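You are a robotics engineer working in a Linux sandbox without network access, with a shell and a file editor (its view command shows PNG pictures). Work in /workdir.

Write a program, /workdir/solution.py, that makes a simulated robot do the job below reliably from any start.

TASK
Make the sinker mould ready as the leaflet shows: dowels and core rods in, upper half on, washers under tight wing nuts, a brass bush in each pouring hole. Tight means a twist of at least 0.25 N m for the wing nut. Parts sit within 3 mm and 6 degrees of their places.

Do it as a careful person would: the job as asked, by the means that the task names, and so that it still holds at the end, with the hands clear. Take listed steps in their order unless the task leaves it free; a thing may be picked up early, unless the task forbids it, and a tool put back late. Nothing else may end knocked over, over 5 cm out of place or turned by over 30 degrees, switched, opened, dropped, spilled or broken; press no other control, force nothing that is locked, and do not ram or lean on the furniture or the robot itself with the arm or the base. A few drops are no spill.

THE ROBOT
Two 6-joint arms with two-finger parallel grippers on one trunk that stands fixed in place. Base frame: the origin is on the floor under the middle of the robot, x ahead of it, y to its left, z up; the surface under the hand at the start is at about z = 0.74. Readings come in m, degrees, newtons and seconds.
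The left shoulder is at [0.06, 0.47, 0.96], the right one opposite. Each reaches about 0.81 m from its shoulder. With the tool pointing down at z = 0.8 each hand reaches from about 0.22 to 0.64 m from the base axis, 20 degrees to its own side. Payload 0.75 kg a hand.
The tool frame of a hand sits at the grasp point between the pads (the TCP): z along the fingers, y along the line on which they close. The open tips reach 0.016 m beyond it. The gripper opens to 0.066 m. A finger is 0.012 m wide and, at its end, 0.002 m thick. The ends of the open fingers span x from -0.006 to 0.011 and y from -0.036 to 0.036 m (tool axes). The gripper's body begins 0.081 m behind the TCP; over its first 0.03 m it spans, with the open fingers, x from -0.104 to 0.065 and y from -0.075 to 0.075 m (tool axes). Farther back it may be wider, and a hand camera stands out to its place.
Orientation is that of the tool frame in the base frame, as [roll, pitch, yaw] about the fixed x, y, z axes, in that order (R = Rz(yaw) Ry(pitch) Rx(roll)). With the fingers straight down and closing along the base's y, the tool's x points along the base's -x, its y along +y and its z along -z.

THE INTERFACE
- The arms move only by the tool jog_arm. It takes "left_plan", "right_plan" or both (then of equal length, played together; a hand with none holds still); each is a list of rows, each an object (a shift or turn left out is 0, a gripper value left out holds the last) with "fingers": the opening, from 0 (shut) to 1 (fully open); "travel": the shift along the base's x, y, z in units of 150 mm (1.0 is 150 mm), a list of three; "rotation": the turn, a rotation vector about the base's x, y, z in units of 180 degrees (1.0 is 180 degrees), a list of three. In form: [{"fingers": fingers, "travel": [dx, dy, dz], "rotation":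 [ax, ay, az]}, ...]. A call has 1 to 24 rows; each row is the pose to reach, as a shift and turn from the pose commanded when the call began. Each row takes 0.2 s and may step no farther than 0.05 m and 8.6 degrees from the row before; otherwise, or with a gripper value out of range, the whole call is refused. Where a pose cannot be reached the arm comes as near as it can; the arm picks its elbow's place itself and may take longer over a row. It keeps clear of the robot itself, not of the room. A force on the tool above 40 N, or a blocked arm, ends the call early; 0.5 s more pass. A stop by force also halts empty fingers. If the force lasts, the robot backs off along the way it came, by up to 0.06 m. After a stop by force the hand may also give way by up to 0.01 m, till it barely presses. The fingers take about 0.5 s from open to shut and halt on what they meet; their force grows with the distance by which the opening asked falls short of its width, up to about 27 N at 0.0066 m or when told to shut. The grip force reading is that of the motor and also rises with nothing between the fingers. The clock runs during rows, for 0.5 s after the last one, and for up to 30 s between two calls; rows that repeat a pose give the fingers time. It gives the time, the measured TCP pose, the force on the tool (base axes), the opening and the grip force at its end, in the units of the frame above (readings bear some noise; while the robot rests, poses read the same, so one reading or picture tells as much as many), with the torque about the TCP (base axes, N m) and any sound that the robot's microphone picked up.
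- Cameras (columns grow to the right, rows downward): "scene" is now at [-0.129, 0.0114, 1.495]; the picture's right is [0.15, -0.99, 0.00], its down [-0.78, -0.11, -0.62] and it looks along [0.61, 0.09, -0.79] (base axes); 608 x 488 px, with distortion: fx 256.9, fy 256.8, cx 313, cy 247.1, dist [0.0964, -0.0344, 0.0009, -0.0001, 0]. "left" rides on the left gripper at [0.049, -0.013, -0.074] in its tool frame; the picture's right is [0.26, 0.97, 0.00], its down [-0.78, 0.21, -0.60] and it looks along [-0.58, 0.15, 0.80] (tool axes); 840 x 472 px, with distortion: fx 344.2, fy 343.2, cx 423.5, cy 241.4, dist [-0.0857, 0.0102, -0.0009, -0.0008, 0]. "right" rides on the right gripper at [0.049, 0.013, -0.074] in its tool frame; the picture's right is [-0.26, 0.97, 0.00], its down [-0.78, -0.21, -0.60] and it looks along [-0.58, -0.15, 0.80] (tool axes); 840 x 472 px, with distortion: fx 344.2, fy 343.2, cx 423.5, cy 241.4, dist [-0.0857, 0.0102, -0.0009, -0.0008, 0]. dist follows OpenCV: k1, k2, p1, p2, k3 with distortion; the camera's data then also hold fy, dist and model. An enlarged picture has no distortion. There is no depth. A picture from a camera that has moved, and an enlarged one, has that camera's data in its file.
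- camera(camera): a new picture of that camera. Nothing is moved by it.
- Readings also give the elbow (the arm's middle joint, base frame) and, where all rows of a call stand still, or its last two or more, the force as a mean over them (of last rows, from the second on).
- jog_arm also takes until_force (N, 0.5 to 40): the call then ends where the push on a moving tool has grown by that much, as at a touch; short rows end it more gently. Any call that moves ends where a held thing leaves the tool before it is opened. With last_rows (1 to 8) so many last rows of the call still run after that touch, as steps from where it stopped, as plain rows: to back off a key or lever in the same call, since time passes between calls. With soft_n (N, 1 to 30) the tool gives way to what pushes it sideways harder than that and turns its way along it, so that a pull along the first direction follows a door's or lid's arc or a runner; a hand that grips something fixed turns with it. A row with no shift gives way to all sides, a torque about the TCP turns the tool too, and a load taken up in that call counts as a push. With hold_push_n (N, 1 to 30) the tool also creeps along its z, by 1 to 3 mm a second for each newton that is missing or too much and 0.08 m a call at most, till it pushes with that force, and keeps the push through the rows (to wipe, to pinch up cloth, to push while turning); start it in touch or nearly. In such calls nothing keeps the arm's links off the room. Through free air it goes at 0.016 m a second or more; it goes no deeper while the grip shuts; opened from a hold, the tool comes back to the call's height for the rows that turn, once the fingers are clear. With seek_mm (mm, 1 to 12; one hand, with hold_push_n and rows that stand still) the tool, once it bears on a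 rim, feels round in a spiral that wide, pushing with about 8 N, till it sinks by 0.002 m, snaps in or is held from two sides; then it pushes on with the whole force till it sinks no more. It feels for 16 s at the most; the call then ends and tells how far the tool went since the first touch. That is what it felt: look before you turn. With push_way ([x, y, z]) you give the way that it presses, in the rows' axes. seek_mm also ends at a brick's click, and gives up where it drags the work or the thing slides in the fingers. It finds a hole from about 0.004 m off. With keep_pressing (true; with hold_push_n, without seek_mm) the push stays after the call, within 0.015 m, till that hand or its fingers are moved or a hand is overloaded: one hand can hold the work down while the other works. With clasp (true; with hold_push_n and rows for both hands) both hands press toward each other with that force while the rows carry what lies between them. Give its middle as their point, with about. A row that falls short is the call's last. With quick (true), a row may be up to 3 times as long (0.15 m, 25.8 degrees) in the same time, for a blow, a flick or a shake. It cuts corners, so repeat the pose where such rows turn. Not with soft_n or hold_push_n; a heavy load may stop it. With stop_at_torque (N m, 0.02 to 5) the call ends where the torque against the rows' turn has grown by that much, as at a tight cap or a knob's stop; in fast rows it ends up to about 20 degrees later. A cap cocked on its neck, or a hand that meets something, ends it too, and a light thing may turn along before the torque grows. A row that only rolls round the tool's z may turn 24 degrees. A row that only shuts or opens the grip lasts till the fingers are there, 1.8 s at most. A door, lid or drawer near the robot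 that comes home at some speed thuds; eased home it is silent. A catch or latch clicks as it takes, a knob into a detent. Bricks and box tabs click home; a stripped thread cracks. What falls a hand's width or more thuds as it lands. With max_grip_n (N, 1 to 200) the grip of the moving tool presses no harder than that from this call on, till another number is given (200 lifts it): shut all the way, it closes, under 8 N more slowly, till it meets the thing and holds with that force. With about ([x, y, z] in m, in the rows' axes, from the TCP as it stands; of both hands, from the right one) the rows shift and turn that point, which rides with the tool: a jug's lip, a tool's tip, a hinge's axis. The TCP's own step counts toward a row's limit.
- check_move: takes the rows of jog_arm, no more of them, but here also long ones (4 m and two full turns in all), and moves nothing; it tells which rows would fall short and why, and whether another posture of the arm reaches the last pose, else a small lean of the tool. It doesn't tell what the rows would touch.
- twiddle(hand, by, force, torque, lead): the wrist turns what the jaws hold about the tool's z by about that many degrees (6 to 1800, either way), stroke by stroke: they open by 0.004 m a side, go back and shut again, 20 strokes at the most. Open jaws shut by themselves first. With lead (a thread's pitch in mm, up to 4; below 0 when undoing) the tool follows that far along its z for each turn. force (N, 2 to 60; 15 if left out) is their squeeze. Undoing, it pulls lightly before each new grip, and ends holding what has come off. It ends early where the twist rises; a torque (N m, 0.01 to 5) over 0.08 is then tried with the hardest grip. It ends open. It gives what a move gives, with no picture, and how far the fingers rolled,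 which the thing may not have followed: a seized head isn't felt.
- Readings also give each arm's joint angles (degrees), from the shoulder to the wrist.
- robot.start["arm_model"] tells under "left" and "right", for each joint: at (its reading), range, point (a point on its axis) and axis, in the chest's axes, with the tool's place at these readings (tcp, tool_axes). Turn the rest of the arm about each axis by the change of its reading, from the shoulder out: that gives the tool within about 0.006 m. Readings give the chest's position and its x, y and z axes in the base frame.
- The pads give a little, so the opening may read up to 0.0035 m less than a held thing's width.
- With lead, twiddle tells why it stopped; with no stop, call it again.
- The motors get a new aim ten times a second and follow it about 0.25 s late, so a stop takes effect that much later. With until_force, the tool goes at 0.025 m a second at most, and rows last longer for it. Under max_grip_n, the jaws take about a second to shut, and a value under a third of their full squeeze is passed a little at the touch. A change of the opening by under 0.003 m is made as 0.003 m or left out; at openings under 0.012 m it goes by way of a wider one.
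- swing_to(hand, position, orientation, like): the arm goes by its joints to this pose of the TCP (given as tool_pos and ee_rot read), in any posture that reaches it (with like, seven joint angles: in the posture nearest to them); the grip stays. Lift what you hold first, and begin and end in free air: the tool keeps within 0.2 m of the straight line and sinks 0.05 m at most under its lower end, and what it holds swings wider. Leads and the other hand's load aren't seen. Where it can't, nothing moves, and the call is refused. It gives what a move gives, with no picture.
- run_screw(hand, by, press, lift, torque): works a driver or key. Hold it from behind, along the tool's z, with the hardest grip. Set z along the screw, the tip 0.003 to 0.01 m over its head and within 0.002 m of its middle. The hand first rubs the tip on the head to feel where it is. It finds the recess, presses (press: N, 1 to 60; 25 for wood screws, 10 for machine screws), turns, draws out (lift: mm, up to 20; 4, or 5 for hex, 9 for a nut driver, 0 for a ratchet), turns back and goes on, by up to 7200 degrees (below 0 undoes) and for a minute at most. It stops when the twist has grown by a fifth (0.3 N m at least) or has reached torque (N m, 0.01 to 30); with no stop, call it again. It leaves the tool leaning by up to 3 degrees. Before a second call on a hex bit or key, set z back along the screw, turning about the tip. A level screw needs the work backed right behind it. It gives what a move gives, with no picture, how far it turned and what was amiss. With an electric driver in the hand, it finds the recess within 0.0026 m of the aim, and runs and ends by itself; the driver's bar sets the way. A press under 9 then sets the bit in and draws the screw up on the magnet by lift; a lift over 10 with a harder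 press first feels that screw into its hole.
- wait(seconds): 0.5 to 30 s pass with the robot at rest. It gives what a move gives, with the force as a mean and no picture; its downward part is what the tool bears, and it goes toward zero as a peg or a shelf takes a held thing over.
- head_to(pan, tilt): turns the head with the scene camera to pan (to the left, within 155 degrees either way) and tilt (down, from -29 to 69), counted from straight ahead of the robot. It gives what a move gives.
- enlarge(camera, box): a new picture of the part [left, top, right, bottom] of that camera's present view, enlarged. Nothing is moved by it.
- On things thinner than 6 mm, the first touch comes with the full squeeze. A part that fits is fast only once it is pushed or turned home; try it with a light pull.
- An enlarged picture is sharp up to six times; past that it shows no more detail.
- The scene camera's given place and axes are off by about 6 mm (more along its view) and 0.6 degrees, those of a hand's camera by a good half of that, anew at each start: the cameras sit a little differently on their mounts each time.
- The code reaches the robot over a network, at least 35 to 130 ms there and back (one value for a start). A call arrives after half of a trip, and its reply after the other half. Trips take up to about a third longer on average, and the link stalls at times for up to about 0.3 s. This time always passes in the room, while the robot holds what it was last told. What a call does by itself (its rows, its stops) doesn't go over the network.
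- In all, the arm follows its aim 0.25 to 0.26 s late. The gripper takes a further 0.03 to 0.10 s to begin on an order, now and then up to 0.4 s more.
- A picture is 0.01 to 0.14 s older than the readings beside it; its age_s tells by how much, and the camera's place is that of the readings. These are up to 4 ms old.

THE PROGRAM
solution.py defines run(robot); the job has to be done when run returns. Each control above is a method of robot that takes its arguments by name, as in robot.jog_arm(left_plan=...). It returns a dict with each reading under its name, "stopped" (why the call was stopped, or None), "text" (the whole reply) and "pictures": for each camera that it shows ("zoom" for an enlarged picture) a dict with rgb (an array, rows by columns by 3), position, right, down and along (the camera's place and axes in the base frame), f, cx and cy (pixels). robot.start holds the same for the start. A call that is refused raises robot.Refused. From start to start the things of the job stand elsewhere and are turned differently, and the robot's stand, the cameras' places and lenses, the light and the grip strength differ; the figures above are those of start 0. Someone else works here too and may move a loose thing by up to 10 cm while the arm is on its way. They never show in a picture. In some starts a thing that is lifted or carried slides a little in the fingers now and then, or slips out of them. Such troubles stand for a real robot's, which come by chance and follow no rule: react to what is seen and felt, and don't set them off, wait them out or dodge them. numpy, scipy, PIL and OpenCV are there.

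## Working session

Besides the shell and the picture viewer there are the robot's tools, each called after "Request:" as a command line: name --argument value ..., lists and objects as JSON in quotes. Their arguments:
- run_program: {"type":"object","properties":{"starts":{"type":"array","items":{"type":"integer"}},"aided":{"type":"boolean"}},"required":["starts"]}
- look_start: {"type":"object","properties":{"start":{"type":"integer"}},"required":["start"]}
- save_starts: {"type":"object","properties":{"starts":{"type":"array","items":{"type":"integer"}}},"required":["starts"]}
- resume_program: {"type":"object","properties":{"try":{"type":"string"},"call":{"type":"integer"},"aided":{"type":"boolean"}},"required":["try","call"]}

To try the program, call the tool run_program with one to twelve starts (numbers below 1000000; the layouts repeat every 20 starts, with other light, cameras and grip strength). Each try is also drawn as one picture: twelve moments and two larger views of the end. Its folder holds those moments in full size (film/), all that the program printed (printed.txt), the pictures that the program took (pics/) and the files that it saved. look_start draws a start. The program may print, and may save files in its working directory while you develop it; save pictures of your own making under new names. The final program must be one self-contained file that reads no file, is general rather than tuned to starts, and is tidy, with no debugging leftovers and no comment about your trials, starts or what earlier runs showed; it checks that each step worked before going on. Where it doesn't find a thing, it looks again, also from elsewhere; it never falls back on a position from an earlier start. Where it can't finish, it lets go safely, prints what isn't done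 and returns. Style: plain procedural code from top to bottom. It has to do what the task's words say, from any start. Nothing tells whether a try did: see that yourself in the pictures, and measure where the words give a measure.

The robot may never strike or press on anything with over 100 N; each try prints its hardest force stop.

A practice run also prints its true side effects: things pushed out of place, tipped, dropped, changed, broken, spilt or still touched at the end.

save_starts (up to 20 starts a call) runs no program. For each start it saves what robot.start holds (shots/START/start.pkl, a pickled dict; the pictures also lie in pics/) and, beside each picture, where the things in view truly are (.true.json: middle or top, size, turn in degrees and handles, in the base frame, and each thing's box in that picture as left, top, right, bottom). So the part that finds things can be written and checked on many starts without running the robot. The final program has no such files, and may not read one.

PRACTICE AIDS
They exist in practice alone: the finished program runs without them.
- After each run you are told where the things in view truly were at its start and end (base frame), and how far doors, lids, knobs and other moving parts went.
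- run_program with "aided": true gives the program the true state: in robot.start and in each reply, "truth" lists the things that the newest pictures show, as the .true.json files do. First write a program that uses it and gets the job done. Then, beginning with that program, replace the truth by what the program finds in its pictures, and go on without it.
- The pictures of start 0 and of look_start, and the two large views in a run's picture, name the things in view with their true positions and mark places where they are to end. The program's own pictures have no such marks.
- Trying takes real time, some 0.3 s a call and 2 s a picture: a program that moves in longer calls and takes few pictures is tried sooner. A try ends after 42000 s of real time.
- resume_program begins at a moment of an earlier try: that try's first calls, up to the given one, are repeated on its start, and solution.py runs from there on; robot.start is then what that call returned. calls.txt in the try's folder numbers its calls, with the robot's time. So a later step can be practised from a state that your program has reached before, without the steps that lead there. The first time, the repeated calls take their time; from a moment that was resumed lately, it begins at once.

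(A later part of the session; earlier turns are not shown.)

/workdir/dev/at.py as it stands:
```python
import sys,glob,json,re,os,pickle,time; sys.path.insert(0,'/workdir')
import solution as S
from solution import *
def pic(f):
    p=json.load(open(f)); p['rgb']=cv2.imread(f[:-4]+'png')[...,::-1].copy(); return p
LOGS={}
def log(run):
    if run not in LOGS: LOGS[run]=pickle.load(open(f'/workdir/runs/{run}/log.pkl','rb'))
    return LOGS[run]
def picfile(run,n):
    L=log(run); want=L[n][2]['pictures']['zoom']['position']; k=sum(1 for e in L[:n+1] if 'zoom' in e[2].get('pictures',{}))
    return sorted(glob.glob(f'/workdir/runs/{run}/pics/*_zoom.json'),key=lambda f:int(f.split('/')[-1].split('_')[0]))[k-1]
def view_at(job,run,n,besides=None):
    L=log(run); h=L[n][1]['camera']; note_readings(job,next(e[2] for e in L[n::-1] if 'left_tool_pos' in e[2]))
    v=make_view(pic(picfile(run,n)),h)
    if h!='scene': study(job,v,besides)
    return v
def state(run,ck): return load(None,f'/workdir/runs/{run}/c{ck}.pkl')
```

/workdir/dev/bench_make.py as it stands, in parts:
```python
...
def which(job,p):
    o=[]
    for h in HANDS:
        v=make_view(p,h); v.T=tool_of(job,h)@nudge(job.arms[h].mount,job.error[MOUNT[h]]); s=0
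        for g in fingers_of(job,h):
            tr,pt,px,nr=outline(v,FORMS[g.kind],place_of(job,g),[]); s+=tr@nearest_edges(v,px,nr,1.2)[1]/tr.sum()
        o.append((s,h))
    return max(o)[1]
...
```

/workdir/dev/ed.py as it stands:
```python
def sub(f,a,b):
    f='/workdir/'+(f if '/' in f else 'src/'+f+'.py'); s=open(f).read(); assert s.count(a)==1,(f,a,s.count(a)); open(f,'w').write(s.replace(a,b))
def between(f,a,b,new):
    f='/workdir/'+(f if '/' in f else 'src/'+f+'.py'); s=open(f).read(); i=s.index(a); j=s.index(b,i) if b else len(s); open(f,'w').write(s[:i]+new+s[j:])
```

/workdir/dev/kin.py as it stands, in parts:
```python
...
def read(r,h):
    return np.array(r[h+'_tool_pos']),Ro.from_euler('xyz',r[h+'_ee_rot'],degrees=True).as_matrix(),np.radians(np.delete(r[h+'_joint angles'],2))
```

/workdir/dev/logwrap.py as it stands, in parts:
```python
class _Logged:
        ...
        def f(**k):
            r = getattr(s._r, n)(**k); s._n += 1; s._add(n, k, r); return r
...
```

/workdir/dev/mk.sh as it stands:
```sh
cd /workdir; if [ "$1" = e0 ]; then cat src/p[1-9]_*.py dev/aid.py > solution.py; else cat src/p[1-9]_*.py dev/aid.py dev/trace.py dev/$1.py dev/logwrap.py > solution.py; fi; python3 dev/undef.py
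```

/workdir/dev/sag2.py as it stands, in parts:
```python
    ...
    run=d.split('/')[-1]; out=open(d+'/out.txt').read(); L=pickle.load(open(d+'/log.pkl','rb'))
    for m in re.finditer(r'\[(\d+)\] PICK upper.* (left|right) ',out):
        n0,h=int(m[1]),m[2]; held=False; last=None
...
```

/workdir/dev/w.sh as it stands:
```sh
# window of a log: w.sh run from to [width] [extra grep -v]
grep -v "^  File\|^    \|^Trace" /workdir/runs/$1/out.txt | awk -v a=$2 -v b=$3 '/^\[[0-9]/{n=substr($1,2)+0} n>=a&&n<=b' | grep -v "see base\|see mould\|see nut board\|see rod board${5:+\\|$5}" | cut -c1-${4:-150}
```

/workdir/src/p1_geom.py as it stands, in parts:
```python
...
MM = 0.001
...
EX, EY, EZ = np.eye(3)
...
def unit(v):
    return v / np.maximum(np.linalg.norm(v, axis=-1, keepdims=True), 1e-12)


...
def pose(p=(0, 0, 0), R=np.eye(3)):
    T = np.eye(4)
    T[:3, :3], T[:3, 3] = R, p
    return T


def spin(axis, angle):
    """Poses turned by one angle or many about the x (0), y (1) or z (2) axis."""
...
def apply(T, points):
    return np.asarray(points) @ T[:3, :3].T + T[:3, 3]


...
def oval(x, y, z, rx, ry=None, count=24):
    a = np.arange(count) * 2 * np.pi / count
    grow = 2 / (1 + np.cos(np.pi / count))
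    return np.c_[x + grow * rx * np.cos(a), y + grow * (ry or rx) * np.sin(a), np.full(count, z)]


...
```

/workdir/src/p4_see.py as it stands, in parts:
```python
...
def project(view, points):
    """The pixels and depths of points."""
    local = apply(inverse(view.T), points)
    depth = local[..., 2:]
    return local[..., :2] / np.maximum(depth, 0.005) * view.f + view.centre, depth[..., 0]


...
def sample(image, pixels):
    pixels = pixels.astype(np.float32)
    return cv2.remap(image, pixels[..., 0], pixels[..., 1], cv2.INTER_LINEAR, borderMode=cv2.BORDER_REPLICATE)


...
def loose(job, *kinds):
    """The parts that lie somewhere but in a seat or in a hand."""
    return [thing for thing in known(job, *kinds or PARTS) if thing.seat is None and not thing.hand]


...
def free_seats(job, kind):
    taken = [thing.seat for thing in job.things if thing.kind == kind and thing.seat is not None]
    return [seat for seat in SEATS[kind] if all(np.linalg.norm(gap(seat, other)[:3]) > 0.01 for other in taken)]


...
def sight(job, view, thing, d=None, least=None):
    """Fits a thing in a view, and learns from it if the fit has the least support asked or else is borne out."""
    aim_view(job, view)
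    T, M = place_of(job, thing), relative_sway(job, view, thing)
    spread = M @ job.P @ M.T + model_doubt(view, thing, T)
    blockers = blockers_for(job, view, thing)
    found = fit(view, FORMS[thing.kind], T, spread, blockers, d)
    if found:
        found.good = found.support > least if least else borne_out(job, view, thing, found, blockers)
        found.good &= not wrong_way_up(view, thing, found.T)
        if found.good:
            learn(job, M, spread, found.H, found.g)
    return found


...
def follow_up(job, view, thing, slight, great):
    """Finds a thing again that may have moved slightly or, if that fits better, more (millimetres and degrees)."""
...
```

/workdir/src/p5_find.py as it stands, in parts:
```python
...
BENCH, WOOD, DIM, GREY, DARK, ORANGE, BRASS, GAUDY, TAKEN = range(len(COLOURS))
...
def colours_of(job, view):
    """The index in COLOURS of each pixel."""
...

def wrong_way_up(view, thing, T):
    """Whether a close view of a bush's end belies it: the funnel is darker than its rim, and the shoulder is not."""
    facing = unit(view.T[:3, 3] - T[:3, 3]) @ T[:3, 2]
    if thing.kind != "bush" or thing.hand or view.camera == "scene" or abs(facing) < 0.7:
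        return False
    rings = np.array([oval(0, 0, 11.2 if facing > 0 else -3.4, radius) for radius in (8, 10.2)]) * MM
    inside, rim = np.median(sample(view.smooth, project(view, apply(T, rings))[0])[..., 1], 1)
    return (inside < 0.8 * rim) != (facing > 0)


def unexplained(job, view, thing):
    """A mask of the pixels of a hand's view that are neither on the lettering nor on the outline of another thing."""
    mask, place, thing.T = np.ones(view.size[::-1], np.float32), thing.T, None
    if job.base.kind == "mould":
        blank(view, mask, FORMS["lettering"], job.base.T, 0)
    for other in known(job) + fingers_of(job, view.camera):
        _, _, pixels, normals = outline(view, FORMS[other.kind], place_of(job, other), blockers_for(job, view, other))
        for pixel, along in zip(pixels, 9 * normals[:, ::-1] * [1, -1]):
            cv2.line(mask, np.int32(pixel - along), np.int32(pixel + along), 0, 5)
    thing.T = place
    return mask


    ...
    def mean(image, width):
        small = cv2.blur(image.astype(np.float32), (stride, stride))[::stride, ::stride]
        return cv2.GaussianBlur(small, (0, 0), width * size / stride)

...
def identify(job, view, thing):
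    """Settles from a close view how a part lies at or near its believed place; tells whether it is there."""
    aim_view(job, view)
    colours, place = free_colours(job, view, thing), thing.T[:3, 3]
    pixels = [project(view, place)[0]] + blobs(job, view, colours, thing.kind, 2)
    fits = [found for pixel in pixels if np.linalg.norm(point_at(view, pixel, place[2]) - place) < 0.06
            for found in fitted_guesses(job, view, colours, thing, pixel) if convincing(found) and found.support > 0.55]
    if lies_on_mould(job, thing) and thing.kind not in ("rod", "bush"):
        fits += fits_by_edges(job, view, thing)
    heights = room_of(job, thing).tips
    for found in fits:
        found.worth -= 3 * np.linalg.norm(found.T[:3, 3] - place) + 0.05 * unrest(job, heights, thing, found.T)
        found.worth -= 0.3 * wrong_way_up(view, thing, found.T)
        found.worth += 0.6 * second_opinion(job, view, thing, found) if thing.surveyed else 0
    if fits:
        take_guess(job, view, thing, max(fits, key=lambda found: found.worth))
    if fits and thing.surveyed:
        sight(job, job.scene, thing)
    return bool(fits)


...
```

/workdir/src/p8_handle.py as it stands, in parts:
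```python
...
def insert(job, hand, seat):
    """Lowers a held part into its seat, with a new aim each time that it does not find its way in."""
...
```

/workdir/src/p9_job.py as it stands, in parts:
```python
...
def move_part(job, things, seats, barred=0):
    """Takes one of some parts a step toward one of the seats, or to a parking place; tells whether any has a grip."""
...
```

View /workdir/m.png

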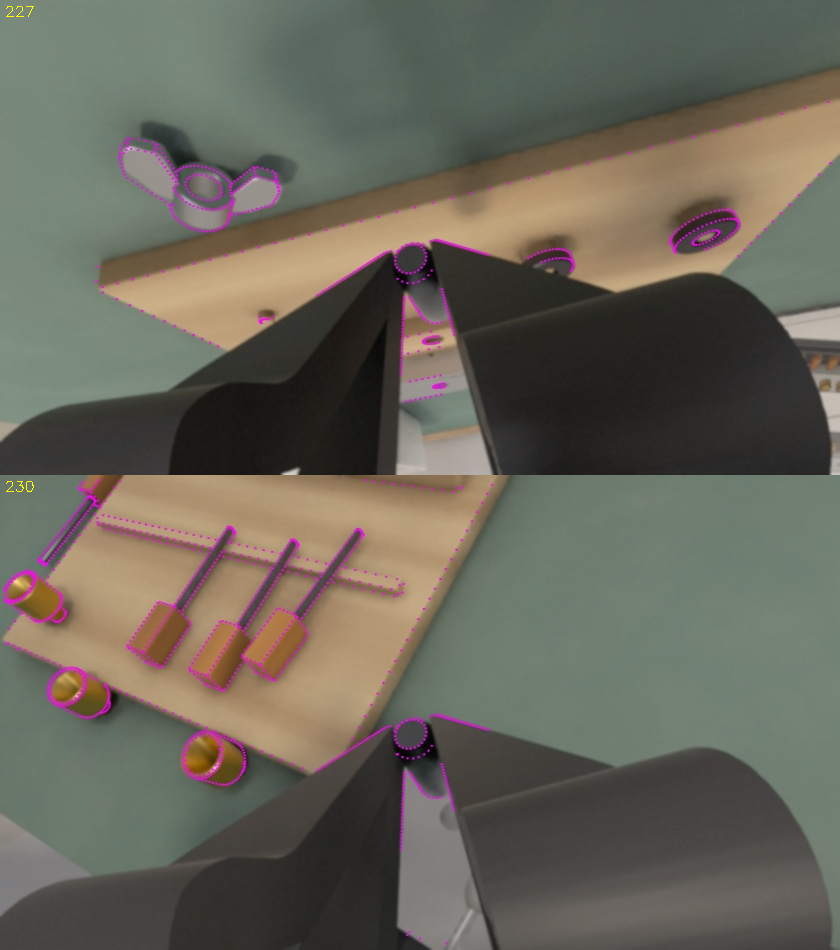

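```bash
cd /workdir; grep -n "bush#17" runs/044_start181/out.txt | cut -c1-170 | head; bash dev/w.sh 044_start181 1075 1152 170 "see finger\|misfit" | head -50
```

```text
21:[74] inspect bush#17 True [405.7, 448.4, 750.9] [-0.0, -0.0, -0.0] err[-2.3, 3.4, -0.1] tilt 90/90
654:[1132] PICK bush#17 [403.6, 448.5, 750.8] up [-0.01, 1.0, -0.0] left grip 46 cost 8.9/5.9
677:[1165] SEATED bush#17 [1.2, 1.2, 0.0] 2.0
691:[1193] inspect bush#17 True [422.3, 49.3, 791.1] [-1.0, 0.2, 8.8] err[-2.7, 3.5, 0.9] tilt 179/180
692:[1193] !UNSEATED bush#17 [1.3, 1.8, 8.5] 178.6
693:[1193] PICK bush#17 [421.3, 49.5, 799.9] up [-0.02, -0.02, -1.0] left grip 62 cost 14.2/3.0
703:[1218] PICK bush#17 [450.9, 241.1, 763.1] up [1.0, 0.0, 0.01] left grip 28 cost 4.4/2.5
726:[1249] SEATED bush#17 [0.0, -0.0, 0.5] 0.6
732:[1252] SEATED bush#17 [-0.0, -0.2, 0.1] 0.1
[1076]   see bush held 0.80 w90 [1.6, 0.1, 0.4, 0.2, 1.2, -0.2] err[-5.2, 5.2, 0.3] tilt 91/91
[1076] INSERT [-68.0, 18.0, 51.4]
[1079]   see bush held 0.79 w91 [0.1, -0.0, -0.2, -0.2, 0.5, 0.3] err[-2.0, 4.3, 0.1] tilt 1/0
[1084]   see bush held 0.81 w70 [-0.0, -0.0, -0.0, -0.0, -0.0, 0.1] err[-2.1, 3.7, 0.4] tilt 0/0
[1096]   jaws 31.6 -> 31.5 N 0.1
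[1098]   see bush  0.82 w86 [0.3, -0.1, 0.7, 0.5, -0.1, 0.0] err[-1.8, 4.0, 1.1] tilt 1/0
[1098] SEATED bush#16 [-0.0, -0.3, 0.7] 0.5
[1098] PICK bush#15 [487.7, 240.7, 763.2] up [-0.0, 1.0, -0.01] left grip 25 cost 7.2/3.7
[1100]   see bush  0.82 w88 [-0.3, 0.3, -0.0, 0.6, -0.3, 0.4] err[-3.6, 4.0, 0.2] tilt 91/90
[1103]   see bush  0.77 w102 [0.2, 0.1, 0.1, -0.3, 0.2, -0.3] err[-3.5, 4.1, 0.3] tilt 91/90
[1105]   see bush  0.77 w97 [-0.2, 0.1, -0.2, 0.2, -0.1, -0.3] err[-3.7, 4.2, 0.1] tilt 91/90
[1106]   jaws 31.6 -> 31.5 N 0.0
[1112]   jaws 0.0 -> 20.6 N 29.5
[1114]   see bush held 0.79 w80 [0.0, 0.0, 0.1, -0.7, 0.8, -1.0] err[-4.2, 4.1, 0.1] tilt 90/90
[1114] INSERT [68.0, 18.0, 51.4]
[1116]   see bush held 0.84 w79 [-0.0, 0.0, 0.1, 0.1, -0.6, 0.3] err[-2.4, 5.2, -0.6] tilt 1/0
[1121]   see bush held 0.83 w79 [-0.1, -0.0, 0.1, 0.1, -0.2, 0.1] err[-2.7, 4.1, -0.5] tilt 1/0
[1130]   jaws 31.6 -> 31.7 N 0.0
[1132]   see bush  0.85 w95 [0.2, -0.1, 0.3, 0.3, -0.3, -0.0] err[-1.9, 4.2, 0.7] tilt 0/0
[1132] SEATED bush#15 [-0.0, -0.2, 0.3] 0.4
[1132] PICK bush#17 [403.6, 448.5, 750.8] up [-0.01, 1.0, -0.0] left grip 46 cost 8.9/5.9
[1135]   see bush  NOT SEEN [0.0, 0.0, 0.0, 0.0, 0.0, 0.0] err[-4.4, 3.5, -0.2] tilt 90/90
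[1138]   see bush  0.70 w90 [0.7, 0.1, -1.4, -0.1, 1.7, 0.9] err[-11.8, 3.2, -1.3] tilt 91/90
[1140]   see bush  0.68 w87 [-0.4, 0.3, 0.3, -0.1, 1.8, 0.4] err[-12.2, 3.4, -1.0] tilt 93/90
[1141]   jaws 31.6 -> 31.7 N 0.1
[1146]   jaws 0.0 -> 20.9 N 29.7
[1148]   see bush held NOT SEEN [0.0, 0.0, 0.0, 0.0, 0.0, 0.0] err[-11.0, 3.8, -1.5] tilt 92/90
[1148] INSERT [0.0, 18.0, 51.4]
[1151]   see bush held 0.65 w71 [0.9, 0.1, 0.1, 0.0, 0.4, -0.0] err[-1.7, 4.0, -8.6] tilt 1/178
```

```bash
cd /workdir; python3 dev/m.py 044_start181 2 0.8 74 1135 1138 1140 1148 1151; cat dev/m.py
```

```text
import sys,cv2,numpy as np
# m.py run cols scale n1 n2 ... (n or n:x0,y0,x1,y1)
run,cols,sc=sys.argv[1],int(sys.argv[2]),float(sys.argv[3]); ims=[]
for a in sys.argv[4:]:
    n,*b=a.split(':'); r=run
    if '/' in n: r,n=n.split('/')
    im=cv2.imread(f'/workdir/runs/{r}/v{n}.jpg')
    if b: x0,y0,x1,y1=map(int,b[0].split(',')); im=im[y0:y1,x0:x1]
    im=cv2.resize(im,None,fx=sc,fy=sc,interpolation=cv2.INTER_AREA if sc<1 else cv2.INTER_CUBIC); cv2.putText(im,n,(4,16),0,.5,(0,255,255)); ims.append(im)
h=max(i.shape[0] for i in ims); w=max(i.shape[1] for i in ims); W=np.zeros((h*((len(ims)+cols-1)//cols),w*cols,3),np.uint8)
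for k,i in enumerate(ims): W[(k//cols)*h:(k//cols)*h+i.shape[0],(k%cols)*w:(k%cols)*w+i.shape[1]]=i
cv2.imwrite('/workdir/m.png',W)
```

View /workdir/m.png

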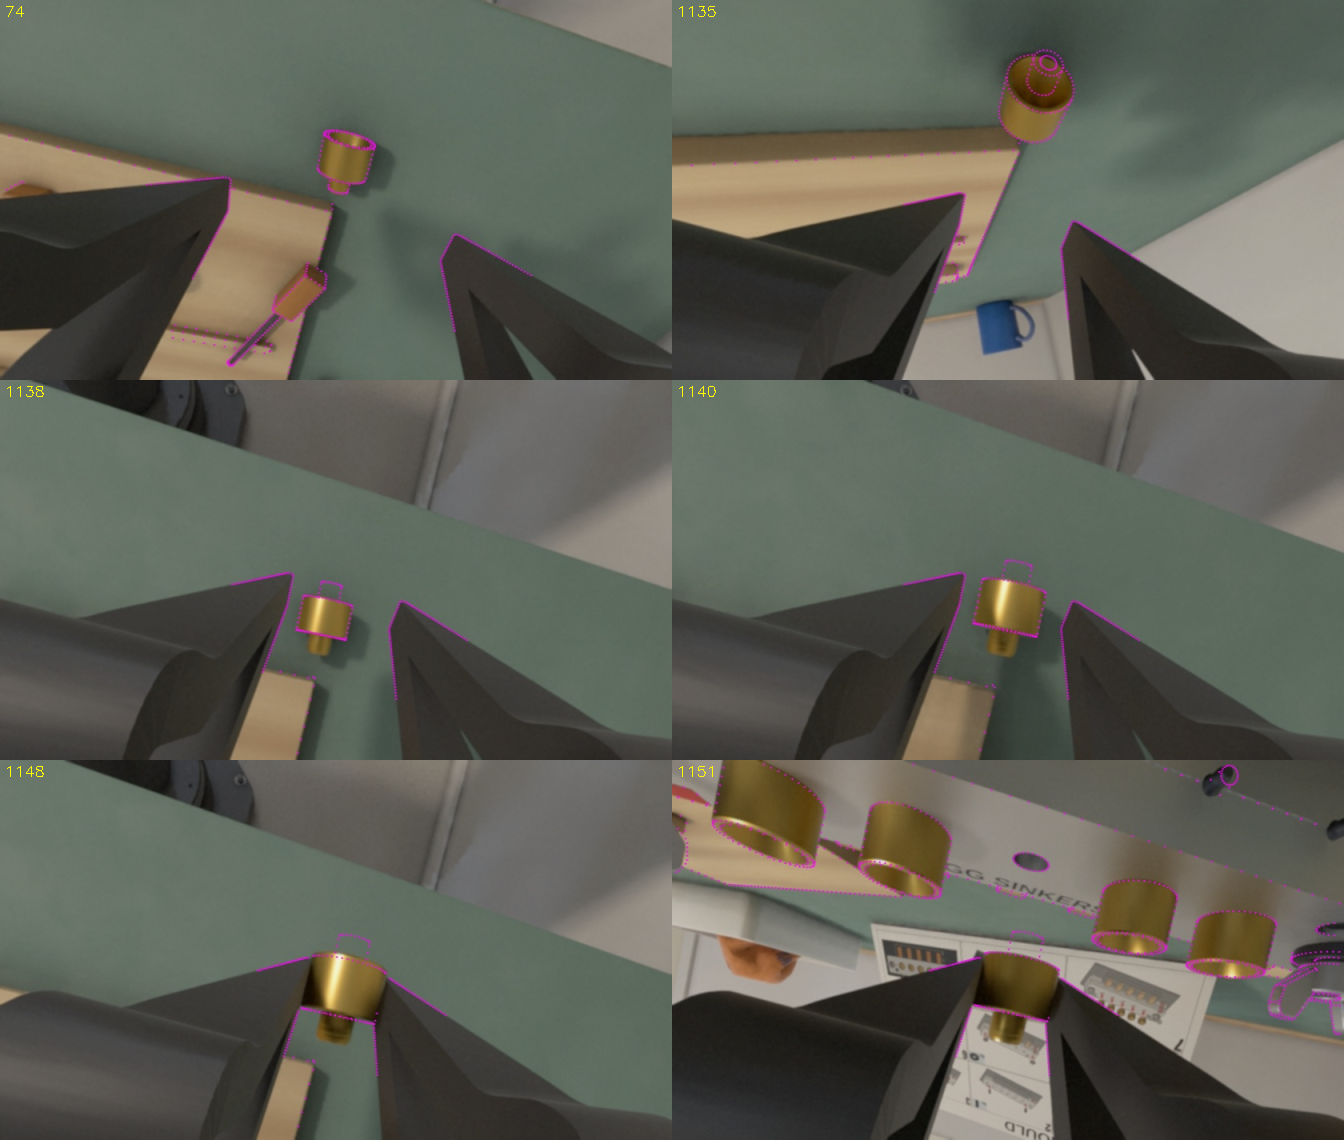

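```bash
cd /workdir; cat dev/ed.py; cat dev/bench.sh; sed -n 1,40p dev/aid.py; ls runs/041_start120/pics | wc -l; du -sh runs; df -h . | tail -1
```

```text
def sub(f,a,b):
    f='/workdir/'+(f if '/' in f else 'src/'+f+'.py'); s=open(f).read(); assert s.count(a)==1,(f,a,s.count(a)); open(f,'w').write(s.replace(a,b))
def between(f,a,b,new):
    f='/workdir/'+(f if '/' in f else 'src/'+f+'.py'); s=open(f).read(); i=s.index(a); j=s.index(b,i) if b else len(s); open(f,'w').write(s[:i]+new+s[j:])
cd /workdir; (python3 dev/bench.py $1 0 > /tmp/a.txt 2>&1 & python3 dev/bench.py $1 1 > /tmp/b.txt 2>&1; wait); cat /tmp/a.txt /tmp/b.txt | sort > /tmp/$1.txt

# ---- practice helpers
np.set_printoptions(precision=2,suppress=True,linewidth=200)
import pickle,time,os
U6=np.repeat([1e3,1/DEG],3)
NAMES={'sinker mould base':'base','core rod':'rod','brass sprue bush':'bush','upper mould half':'upper','steel dowel':'dowel','thick washer':'washer','wing nut':'nut'}
def ori(p,yaw=0,tilt=0): return pose(p)@spin(2,yaw*DEG)@spin(1,tilt*DEG)@DOWN
class _P(pickle.Pickler):
    def persistent_id(s,o): return 'R' if o is Record else None
class _U(pickle.Unpickler):
    def persistent_load(s,i): return Record
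def _n(job): return getattr(job.robot,'_n',0)
def save(job,name):
    r,v=job.robot,getattr(job,'scene',None); job.robot=None
    if v is not None:
        if not hasattr(v,'file'): v.file=f'scene{getattr(r,"_n",0)}.jpg'; cv2.imwrite(v.file,v.smooth.astype(np.uint8),[1,97]); v.dir=os.getcwd()
        job.scene=Record(**{k:x for k,x in vars(v).items() if k not in('smooth','level','edges','colours')})
    _P(open(name+'.pkl','wb')).dump(job); job.robot,job.scene=r,v
def load(robot,f):
    job=_U(open(f,'rb')).load(); job.robot=robot; v=getattr(job,'scene',None)
    if v is not None:
        import glob
        g=[x for x in [os.path.dirname(f)+'/'+v.file]+sorted(glob.glob('/workdir/runs/*_'+os.path.dirname(f).split('_')[-1]+'/'+v.file))[::-1] if os.path.exists(x)]
        v.smooth=cv2.imread(g[0]).astype(np.float32); v.level=cv2.GaussianBlur(v.smooth,(0,0),5); v.edges=v.colours=None; v.screens=[]
    return job
def overlay(job,view,name):
    aim_view(job,view); im=cv2.LUT(view.smooth.astype(np.uint8),(255*(np.arange(256)/255)**.7).astype(np.uint8))
    for th in known(job)+(fingers_of(job,view.camera) if view.camera!='scene' else []):
        for u,v in outline(view,FORMS[th.kind],place_of(job,th),blockers_for(job,view,th))[2]: cv2.circle(im,(int(u*16),int(v*16)),8,(255,0,255),-1,cv2.LINE_AA,4)
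    cv2.imwrite(name+'.jpg',im[...,::-1])
558
14G	runs
/dev/vda        252G   18G   65G  22% /
```

```bash
cd /workdir; python3 - <<'E'
import sys; sys.path.insert(0,'dev')
from ed import *
between('p5_find','def wrong_way_up','def unexplained','''def wrong_way_up(job, view, thing, T):
    """Whether a close view belies which end of a bush is which.

    One that lies shows brass where its spigot is. Of one that stands, the funnel is darker than its rim, and the
    shoulder is not.
    """
    if thing.kind != "bush" or thing.hand or view.camera == "scene":
        return False
    if abs(T[2, 2]) < 0.7:
        ends = np.array([np.outer(np.linspace(*span, 9), EZ) for span in ((-10, -6), (13.8, 17.8))]) * MM
        spigot, beyond = (sample(colours_of(job, view), project(view, apply(T, ends))[0].round()) == BRASS).mean(1)
        return beyond > spigot + 0.5
    facing = unit(view.T[:3, 3] - T[:3, 3]) @ T[:3, 2]
    rings = np.array([oval(0, 0, 11.2 if facing > 0 else -3.4, radius) for radius in (8, 10.2)]) * MM
    inside, rim = np.median(sample(view.smooth, project(view, apply(T, rings))[0])[..., 1], 1)
    return abs(facing) > 0.7 and (inside < 0.8 * rim) != (facing > 0)


''')
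sub('p4_see','wrong_way_up(view, thing, found.T)','wrong_way_up(job, view, thing, found.T)')
sub('p5_find','0.3 * wrong_way_up(view, thing, found.T)','0.3 * wrong_way_up(job, view, thing, found.T)')
E
bash dev/mk.sh e0
cat > dev/tb.py <<'E'
import sys; sys.path.insert(0,'/workdir/dev')
from at import *
real=S.wrong_way_up; S.wrong_way_up=lambda *a: False
runs=sorted(glob.glob('/workdir/runs/04[34]_start*'))[int(sys.argv[1])::2]
for d in runs:
    run=d.split('/')[-1]; lines=open(d+'/out.txt').read().split('\n')
    for i,l in enumerate(lines):
        m=re.match(r'\[(\d+)\] PICK bush#(\d+)',l)
        if not m or not os.path.exists(f'{d}/c{m[1]}.pkl'): continue
        job=state(run,m[1]); th=job.things[int(m[2])]
        if abs(th.T[2,2])>0.7: continue
        for l2 in lines[i+1:]:
            if 'jaws' in l2 or '!!' in l2: break
            m2=re.match(r'\[(\d+)\]   see bush  ',l2)
            if not m2: continue
            v=view_at(job,run,int(m2[1])-1,th); f=follow_up(job,v,th,(0.7,1.5),(3,6))
            flip=th.T@pose(7.8*MM*EZ)@spin(0,np.pi)
            print(run,m2[1],'%.2f'%f.support if f else None,'facing %.2f'%(unit(v.T[:3,3]-th.T[:3,3])@th.T[:3,2]),real(job,v,th,th.T),real(job,v,th,flip),flush=True)
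E
(python3 dev/tb.py 0 > /tmp/a.txt 2>&1 & python3 dev/tb.py 1 > /tmp/b.txt 2>&1; wait); cat /tmp/a.txt /tmp/b.txt | awk '{print $(NF-1),$NF}' | sort | uniq -c; cat /tmp/a.txt /tmp/b.txt | grep -v "False True" | head -60
```

```text
      2                   ~~~~~~~^^^^^^^^^^ ~~~~~~~^^^^^^^^^^
      2 KeyError: 'camera'
      2 call last):
      2 in <module>
      2 in e[2]))
      2 in view_at
      2 v=view_at(job,run,int(m2[1])-1,th); f=follow_up(job,v,th,(0.7,1.5),(3,6))
Traceback (most recent call last):
  File "/workdir/dev/tb.py", line 16, in <module>
    v=view_at(job,run,int(m2[1])-1,th); f=follow_up(job,v,th,(0.7,1.5),(3,6))
  File "/workdir/dev/at.py", line 14, in view_at
    L=log(run); h=L[n][1]['camera']; note_readings(job,next(e[2] for e in L[n::-1] if 'left_tool_pos' in e[2]))
                  ~~~~~~~^^^^^^^^^^
KeyError: 'camera'
Traceback (most recent call last):
  File "/workdir/dev/tb.py", line 16, in <module>
    v=view_at(job,run,int(m2[1])-1,th); f=follow_up(job,v,th,(0.7,1.5),(3,6))
  File "/workdir/dev/at.py", line 14, in view_at
    L=log(run); h=L[n][1]['camera']; note_readings(job,next(e[2] for e in L[n::-1] if 'left_tool_pos' in e[2]))
                  ~~~~~~~^^^^^^^^^^
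KeyError: 'camera'
```

```bash
cd /workdir; sed -i 's/int(m2\[1\])-1,th/int(m2[1]),th/' dev/tb.py; (python3 dev/tb.py 0 > /tmp/a.txt 2>&1 & python3 dev/tb.py 1 > /tmp/b.txt 2>&1; wait); cat /tmp/a.txt /tmp/b.txt | awk '{print $(NF-1),$NF}' | sort | uniq -c; cat /tmp/a.txt /tmp/b.txt | grep -v "False True" | head -60
```

```text
     25 False False
     64 False True
      1 True False
043_start160 940 0.75 facing 0.72 False False
043_start160 942 0.79 facing 0.86 False False
043_start160 995 0.76 facing 0.85 False False
043_start160 997 0.79 facing 0.95 True False
043_start175 891 0.76 facing -0.28 False False
043_start175 893 0.77 facing -0.36 False False
044_start181 1103 0.77 facing 0.70 False False
044_start181 1105 0.77 facing 0.82 False False
044_start181 1135 0.72 facing 0.73 False False
044_start192 924 0.75 facing -0.39 False False
044_start192 926 0.76 facing -0.48 False False
043_start177 938 0.78 facing 0.79 False False
043_start177 940 0.79 facing 0.92 False False
043_start179 974 0.77 facing -0.30 False False
044_start182 1059 0.78 facing 0.72 False False
044_start182 1061 0.77 facing 0.85 False False
044_start184 953 0.79 facing 0.85 False False
044_start184 955 0.83 facing 0.96 False False
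044_start186 947 0.77 facing -0.33 False False
044_start186 949 0.77 facing -0.43 False False
044_start186 1016 0.72 facing 0.69 False False
044_start186 1018 0.76 facing 0.84 False False
044_start191 997 0.78 facing -0.54 False False
044_start191 999 0.79 facing -0.60 False False
044_start193 948 0.75 facing -0.37 False False
044_start193 950 0.75 facing -0.46 False False
```

```bash
cd /workdir; bash dev/w.sh 044_start191 640 760 170 "see finger\|misfit" | head -50;  bash dev/w.sh 044_start211 630 760 170 "see finger\|misfit" | head -60
```

```text
[640]   jaws 22.0 -> 22.4 N 0.1
[643]   jaws 58.0 -> 57.9 N 0.1
[645]   on stud 3.2 yaw 117 (114) tilt 0
[647]   jaws 22.0 -> 21.8 N 0.2
[650]   jaws 58.0 -> 57.9 N 0.1
[653]   on stud 2.6 yaw 99 (108) tilt 0
[654]   jaws 22.0 -> 22.1 N 0.1
[661] TIGHTEN True [0.18, 0.39, 0.58, 0.62, 0.06]
[662]   jaws 58.0 -> 57.9 N 0.0
[664]   on stud 2.0 yaw 171 (167) tilt 0
[664] SEATED nut#14 [-0.1, -0.2, 2.0] 0.1
[664] PICK nut#13 [365.7, -375.1, 750.3] up [0.13, 0.17, -0.98] right grip 17 cost 42.0/1.3
[667]   see nut  0.68 w114 [-0.5, 1.6, -0.3, 15.7, 3.3, -1.0] tilt 172
[669]   see nut  NOT SEEN [0.0, 0.0, 0.0, 0.0, 0.0, 0.0] tilt 172
[673]   see nut  0.71 w169 [-0.5, 0.8, -0.2, -2.9, 5.7, 3.2] tilt 154
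[675]   see nut  0.79 w169 [-0.4, 0.2, 0.1, -1.0, 2.7, 0.3] tilt 151
!! no grip for the nut
[675] CLEAR
[689] SURVEY doubts [] rss 296
[691]   see nut  0.76 w164 [-0.3, -0.1, -0.2, -0.1, 2.3, -0.9] tilt 148
[692]   jaws 0.0 -> 0.0 N 18.1
[702] inspect nut#13 True [362.7, -360.2, 749.5] [-11.9, 13.6, -3.0] tilt 120
[702] PICK nut#13 [350.8, -346.6, 746.5] up [0.0, 0.87, -0.49] right grip 25 cost 38.8/7.6
[704]   see nut  0.77 w161 [0.1, -0.1, 0.2, -0.5, -0.9, -0.2] tilt 120
[706]   see nut  0.72 w152 [-0.1, -0.2, 0.1, 0.0, -0.9, -0.4] tilt 120
[707]   jaws 19.4 -> 19.8 N 0.0
[712]   jaws 0.0 -> 9.6 N 23.9
[714]   see nut held 0.73 w107 [-1.3, -0.1, -0.6, 2.2, 0.7, -1.4] tilt 118
[714] SET DOWN [381.2, 38.2, 800.5] [0.1 0.5 0.9] q [ 72.  50.  81. -79.  49.  29.]
[718]   see nut held 0.75 w110 [-0.0, 0.0, -0.0, -0.3, 1.4, -0.2] tilt 30
[725]   jaws 16.4 -> 16.6 N 0.1
[728]   see nut  0.68 w172 [2.9, -1.8, 1.5, -1.4, -0.2, -6.4] tilt 1
[728] PICK nut#13 [379.9, 35.8, 799.5] up [-0.02, 0.01, 1.0] left grip 0 cost 0.7/0.1
[732]   see nut  0.71 w67 [1.8, 1.4, -1.6, 0.3, 0.8, 1.4] tilt 1
[734]   see nut  0.71 w185 [-0.1, -0.5, 0.2, 1.8, 1.3, 0.6] tilt 2
[735]   jaws 25.3 -> 25.6 N 0.1
[740]   jaws 0.0 -> 15.0 N 24.1
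[742]   see nut held 0.74 w172 [-0.3, -0.0, -0.2, 1.3, 0.7, -0.2] tilt 3
[742] INSERT [-106.0, 18.0, 62.0]
[745]   see nut held 0.75 w171 [0.0, 0.0, 0.0, -0.1, 0.2, 0.3] tilt 0
[750]   see nut held 0.76 w172 [0.0, -0.0, -0.0, -0.1, 0.2, 0.1] tilt 1
[755] CAUGHT [-0.5, -0.1, 1.9] [ 1.7 -1.8  1.6] [ -7.4   9.3 -10.3]
[756]   jaws 58.0 -> 58.6 N 0.1
[758]   on stud 7.4 yaw -30 (148) tilt 0
[630]   jaws 58.0 -> 57.7 N 0.0
[633]   on stud 2.1 yaw 113 (112) tilt 0
[634]   jaws 22.0 -> 21.7 N 0.1
[637]   jaws 58.0 -> 57.7 N 0.1
[641]   on stud 1.5 yaw 102 (111) tilt 0
[642]   jaws 22.0 -> 21.7 N 0.0
[649] TIGHTEN True [0.86, 0.86, 0.42]
[650]   jaws 58.0 -> 58.1 N 0.0
[652]   on stud 1.9 yaw 151 (151) tilt 0
[652] SEATED nut#14 [0.2, -0.3, 1.9] 0.2
[652] PICK nut#13 [367.8, -376.0, 749.0] up [-0.12, -0.25, -0.96] right grip 19 cost 45.5/4.6
[654]   see nut  0.75 w137 [0.0, -0.1, -0.0, -2.5, 1.2, 1.5] tilt 161
[656]   see nut  0.72 w139 [-0.2, -0.1, -0.0, -2.8, 1.8, -0.3] tilt 158
[659]   see nut  0.72 w143 [-0.2, -0.3, 0.1, -1.2, 1.5, -0.2] tilt 156
[661]   see nut  0.69 w148 [-0.8, 0.2, -0.1, 0.4, 3.4, -2.2] tilt 154
!! no grip for the nut
[662] CLEAR
[676] SURVEY doubts [] rss 364
!! no finger gets at the nut
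[676] CLEAR
[687] SURVEY doubts [] rss 364
[689]   see nut  0.74 w179 [-0.9, 0.0, -0.5, 0.3, 5.8, -4.7] tilt 149
[690]   jaws 0.0 -> 0.0 N 25.0
[700] inspect nut#13 True [366.9, -330.3, 748.4] [-16.7, 4.8, -1.7] tilt 119
[700] PICK nut#13 [350.2, -325.5, 746.7] up [-0.0, 0.87, -0.49] right grip 29 cost 39.1/7.2
[702]   see nut  0.74 w172 [0.6, -0.2, -0.7, -0.3, -1.8, -0.4] tilt 119
[704]   see nut  0.70 w164 [-0.1, 0.2, -0.1, -0.1, 0.4, 0.0] tilt 119
[705]   jaws 19.4 -> 19.2 N 0.0
[710]   jaws 0.0 -> 9.5 N 31.6
[712]   see nut held 0.69 w112 [0.1, -0.1, -0.2, -0.6, 3.2, -0.7] tilt 118
[712] SET DOWN [372.1, 41.9, 800.5] [-0.   0.5  0.9] q [ 73.  48.  87. -90.  46.  39.]
[716]   see nut held 0.73 w106 [0.2, 0.0, -0.3, 0.9, 0.6, 1.0] tilt 29
[723]   jaws 16.4 -> 16.4 N 0.0
[726]   see nut  0.69 w171 [-0.6, -0.7, -1.4, -1.3, 0.1, 3.4] tilt 1
[726] PICK nut#13 [367.1, 39.7, 796.6] up [-0.02, 0.01, 1.0] left grip 0 cost 0.9/0.0
[730]   see nut  0.73 w187 [-1.6, -2.3, 0.7, 3.6, 2.3, 2.3] tilt 3
[732]   see nut  0.72 w186 [-0.1, 0.0, -0.0, 0.2, -0.1, -0.1] tilt 2
[733]   jaws 25.3 -> 25.5 N 0.1
[740]   jaws 0.0 -> 14.7 N 32.0
[742]   see nut held 0.70 w153 [-0.4, -0.0, -0.3, 1.2, 0.5, -0.5] tilt 2
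[742] INSERT [-106.0, 18.0, 62.0]
[745]   see nut held 0.74 w152 [0.1, 0.0, 0.0, 0.1, 0.7, 0.4] tilt 1
[750]   see nut held 0.75 w153 [-0.0, 0.0, -0.0, -0.2, 0.2, 0.1] tilt 0
[758] CAUGHT [-0.2, -0.1, -0.0] [-1.4  0.4  2.5] [ -7.3   6.9 -11.8]
[759]   jaws 58.0 -> 57.4 N 0.0
```

```bash
cd /workdir; cat dev/logwrap.py; cat dev/res.py dev/e13.py | head -60; python3 - <<'E'
import sys; sys.path.insert(0,'dev')
from ed import *
between('p5_find','def wrong_way_up','def unexplained','''def wrong_way_up(job, view, thing, T):
    """Whether a close view belies which end of a bush is which.

    One that lies shows brass where its spigot is. Of one that stands, the funnel is darker than its rim, and the
    shoulder is not.
    """
    if thing.kind != "bush" or thing.hand or view.camera == "scene":
        return False
    facing = unit(view.T[:3, 3] - T[:3, 3]) @ T[:3, 2]
    if abs(T[2, 2]) < 0.7:
        ends = np.array([np.outer(np.linspace(*span, 9), EZ) for span in ((-10.5, -7), (14.8, 18.3))]) * MM
        spigot, beyond = (sample(colours_of(job, view), project(view, apply(T, ends))[0].round()) == BRASS).mean(1)
        return abs(facing) < 0.65 and beyond > spigot + 0.5
    rings = np.array([oval(0, 0, 11.2 if facing > 0 else -3.4, radius) for radius in (8, 10.2)]) * MM
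    inside, rim = np.median(sample(view.smooth, project(view, apply(T, rings))[0])[..., 1], 1)
    return abs(facing) > 0.7 and (inside < 0.8 * rim) != (facing > 0)


''')
E
bash dev/mk.sh e0
```

```text
class _Logged:
    def __init__(s, robot):
        s._r = robot; s.start = robot.start; s.Refused = robot.Refused; s._log = []; s._n = 0
        s._add('start', {}, robot.start)
    def _add(s, n, k, r):
        d = {a: b for a, b in r.items() if a != 'pictures'}
        d['pictures'] = {c: {a: b for a, b in p.items() if a != 'rgb'} for c, p in r.get('pictures', {}).items()}
        s._log.append((n, k, d))
    def note(s, **k): s._log.append(('note', k, {}))
    def __getattr__(s, n):
        def f(**k):
            r = getattr(s._r, n)(**k); s._n += 1; s._add(n, k, r); return r
        return f
_run = run
def run(robot):
    import pickle, sys, traceback, contextlib
    w = _Logged(robot)
    with open('out.txt', 'w', buffering=1) as f, contextlib.redirect_stdout(f):
        try: _run(w)
        except Exception: traceback.print_exc(file=f)
        finally: pickle.dump(w._log, open('log.pkl', 'wb'))
def resumed(robot,cases):
    def t(run,ck): return float(open(f'/workdir/runs/{run}/calls.txt').read().split('\n')[ck-1].split()[1])
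    c=min(cases,key=lambda c:abs(t(*c[:2])-robot.start['time'])); print('RESUMED',c[:2],robot.start['time'],t(*c[:2]))
    return load(robot,f'/workdir/runs/{c[0]}/c{c[1]}.pkl'),c[2]
def carry_on(job,f,n=3):
    for i in range(n):
        try: f(job); return
        except (Trouble,job.robot.Refused) as e: print(e)
        clear_hands(job); take_stock(job)
def resumed(robot,cases):
    def t(run,ck): return float(open(f'/workdir/runs/{run}/calls.txt').read().split('\n')[ck-1].split()[1])
    c=min(cases,key=lambda c:abs(t(*c[:2])-robot.start['time'])); print('RESUMED',c[:2],robot.start['time'],t(*c[:2]))
    return load(robot,f'/workdir/runs/{c[0]}/c{c[1]}.pkl'),c[2]
def carry_on(job,f,n=3):
    for i in range(n):
        try: f(job); return
        except (Trouble,job.robot.Refused) as e: print(e)
        clear_hands(job); take_stock(job)
def sharp(job,hand,th):
    p=job.robot.camera(camera=hand)['pictures'][hand]; T=tool_of(job,hand)@nudge(job.arms[hand].mount,job.error[MOUNT[hand]])
    m,d=project(Record(T=T,f=p['f'],centre=np.array([p['cx'],p['cy']])),place_of(job,th)[:3,3]); h=max(40,p['f']*.02/d)
    try: job.robot.enlarge(camera=hand,box=[*(m-(h*1.3,h)),*(m+(h*1.3,h))]); ck(job); P(job,'SHARP',job.things.index(th),m,h)
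    except job.robot.Refused as e: print(e)
def dowels(job):
    @wrap('follow_up')
    def _(old,job,view,th,*a):
        f=old(job,view,th,*a)
        if th.kind=='dowel' and view.camera!='scene': sharp(job,view.camera,th)
        return f
    fit_kind(job,'dowel'); check_seated(job,'dowel')
def run(robot):
    job,f=resumed(robot,[('037_start118',511,lambda j:fit_kind(j,'upper')),('037_start122',898,lambda j:fit_kind(j,'nut')),
        ('037_start116',749,lambda j:fit_kind(j,'nut')),('037_start123',139,dowels),('037_start123',397,lambda j:fit_kind(j,'upper')),('037_start116',186,dowels)])
    carry_on(job,f)
```

```bash
cd /workdir; cat > dev/rp.py <<'E'
# replay robot: gives the logged replies of a run from call n on
import sys; sys.path.insert(0,'/workdir/dev')
from at import *
class Diverged(Exception): pass
class Replay:
    class Refused(Exception): pass
    def __init__(s,run,n):
        s.run,s._n,s.L=run,int(n),log(run); s._log=s.L[:s._n+1]
        s.files=sorted(glob.glob(f'/workdir/runs/{run}/pics/*_zoom.json'),key=lambda f:int(f.split('/')[-1].split('_')[0]))
    def __getattr__(s,name):
        def f(**k):
            if s._n+1>=len(s.L) or s.L[s._n+1][0]!=name: raise Diverged(f'{s._n+1} {name}')
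            s._n+=1; e=s.L[s._n]; s._log.append(e); r=dict(e[2])
            if 'zoom' in r.get('pictures',{}): r['pictures']={'zoom':pic(s.files[sum(1 for e in s._log if 'zoom' in e[2].get('pictures',{}))-1])}
            return r
        return f
def replay(run,n):
    job=state(run,n); job.robot=Replay(run,n); return job
E
cat > dev/tg.py <<'E'
from rp import *
old=S.sight
def sight(job,view,th,*a,**k):
    f=old(job,view,th,*a,**k)
    if view.camera=='scene' and th.kind=='upper' and th.hand: out.append('%.2f/%d'%(f.support,f.weight) if f else 'none')
    return f
S.sight=sight
for d in sorted(glob.glob('/workdir/runs/04[34]_start*'))[int(sys.argv[1])::2]:
    run=d.split('/')[-1]
    for n in re.findall(r'\[(\d+)\] PICK upper',open(d+'/out.txt').read()):
        if not os.path.exists(f'{d}/c{n}.pkl'): continue
        job=replay(run,n); out=[]
        try: move_part(job,loose(job,'upper'),free_seats(job,'upper'))
        except Exception as e: out.append(repr(e)[:40])
        print(run,n,*out,flush=True)
E
cd dev; (python3 tg.py 0 > /tmp/a.txt 2>&1 & python3 tg.py 1 > /tmp/b.txt 2>&1; wait); cat /tmp/a.txt /tmp/b.txt | sort | cut -c1-200
```

```text
043_start160 369 0.84/243 0.82/241 0.84/218
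043_start162 418
043_start162 451 0.84/203 0.84/199
043_start163 404 Trouble('the right arm stopped: stopped 
043_start163 463 0.84/224 0.84/218 0.85/212 0.85/207 0.85/205 0.84/224
043_start167 393
043_start167 424 0.83/203 0.82/205
043_start169 386 0.84/172 0.82/202
043_start170 432 0.84/237 0.83/242
043_start171 409 0.83/241 0.83/242
043_start174 366 0.83/249 0.83/240 0.84/225
043_start175 352 0.84/223 0.84/214
043_start177 388 0.84/242 0.83/242 0.84/231
043_start178 468 0.84/229 0.84/221
043_start179 422 0.83/230 0.83/222 0.84/202
044_start181 508
044_start181 541 0.84/226 0.83/219
044_start182 451
044_start182 480 0.84/213 0.84/211 0.84/183
044_start183 166 Diverged('182 enlarge')
044_start183 528 Trouble('no way to put the upper down')
044_start183 578
044_start183 609 Trouble('the right arm stopped: stopped 
044_start183 660 0.41/221 0.42/219 0.49/200 0.48/188 0.48/172 0.48/180 0.09/175 0.34/170 0.29/170 0.31/172 Trouble('the right arm stopped: stopped 
044_start184 431 0.81/252 0.83/250
044_start185 396 0.84/196 0.84/195 0.85/178
044_start186 410 0.83/248 0.84/244
044_start188 350 0.83/236 0.83/231
044_start191 433 0.84/244 0.83/243
044_start192 426 0.83/253 0.83/251
044_start193 441 0.84/242 0.83/244
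044_start196 480
044_start196 510 0.84/238 0.84/232
044_start211 392 0.84/244 0.83/242
```

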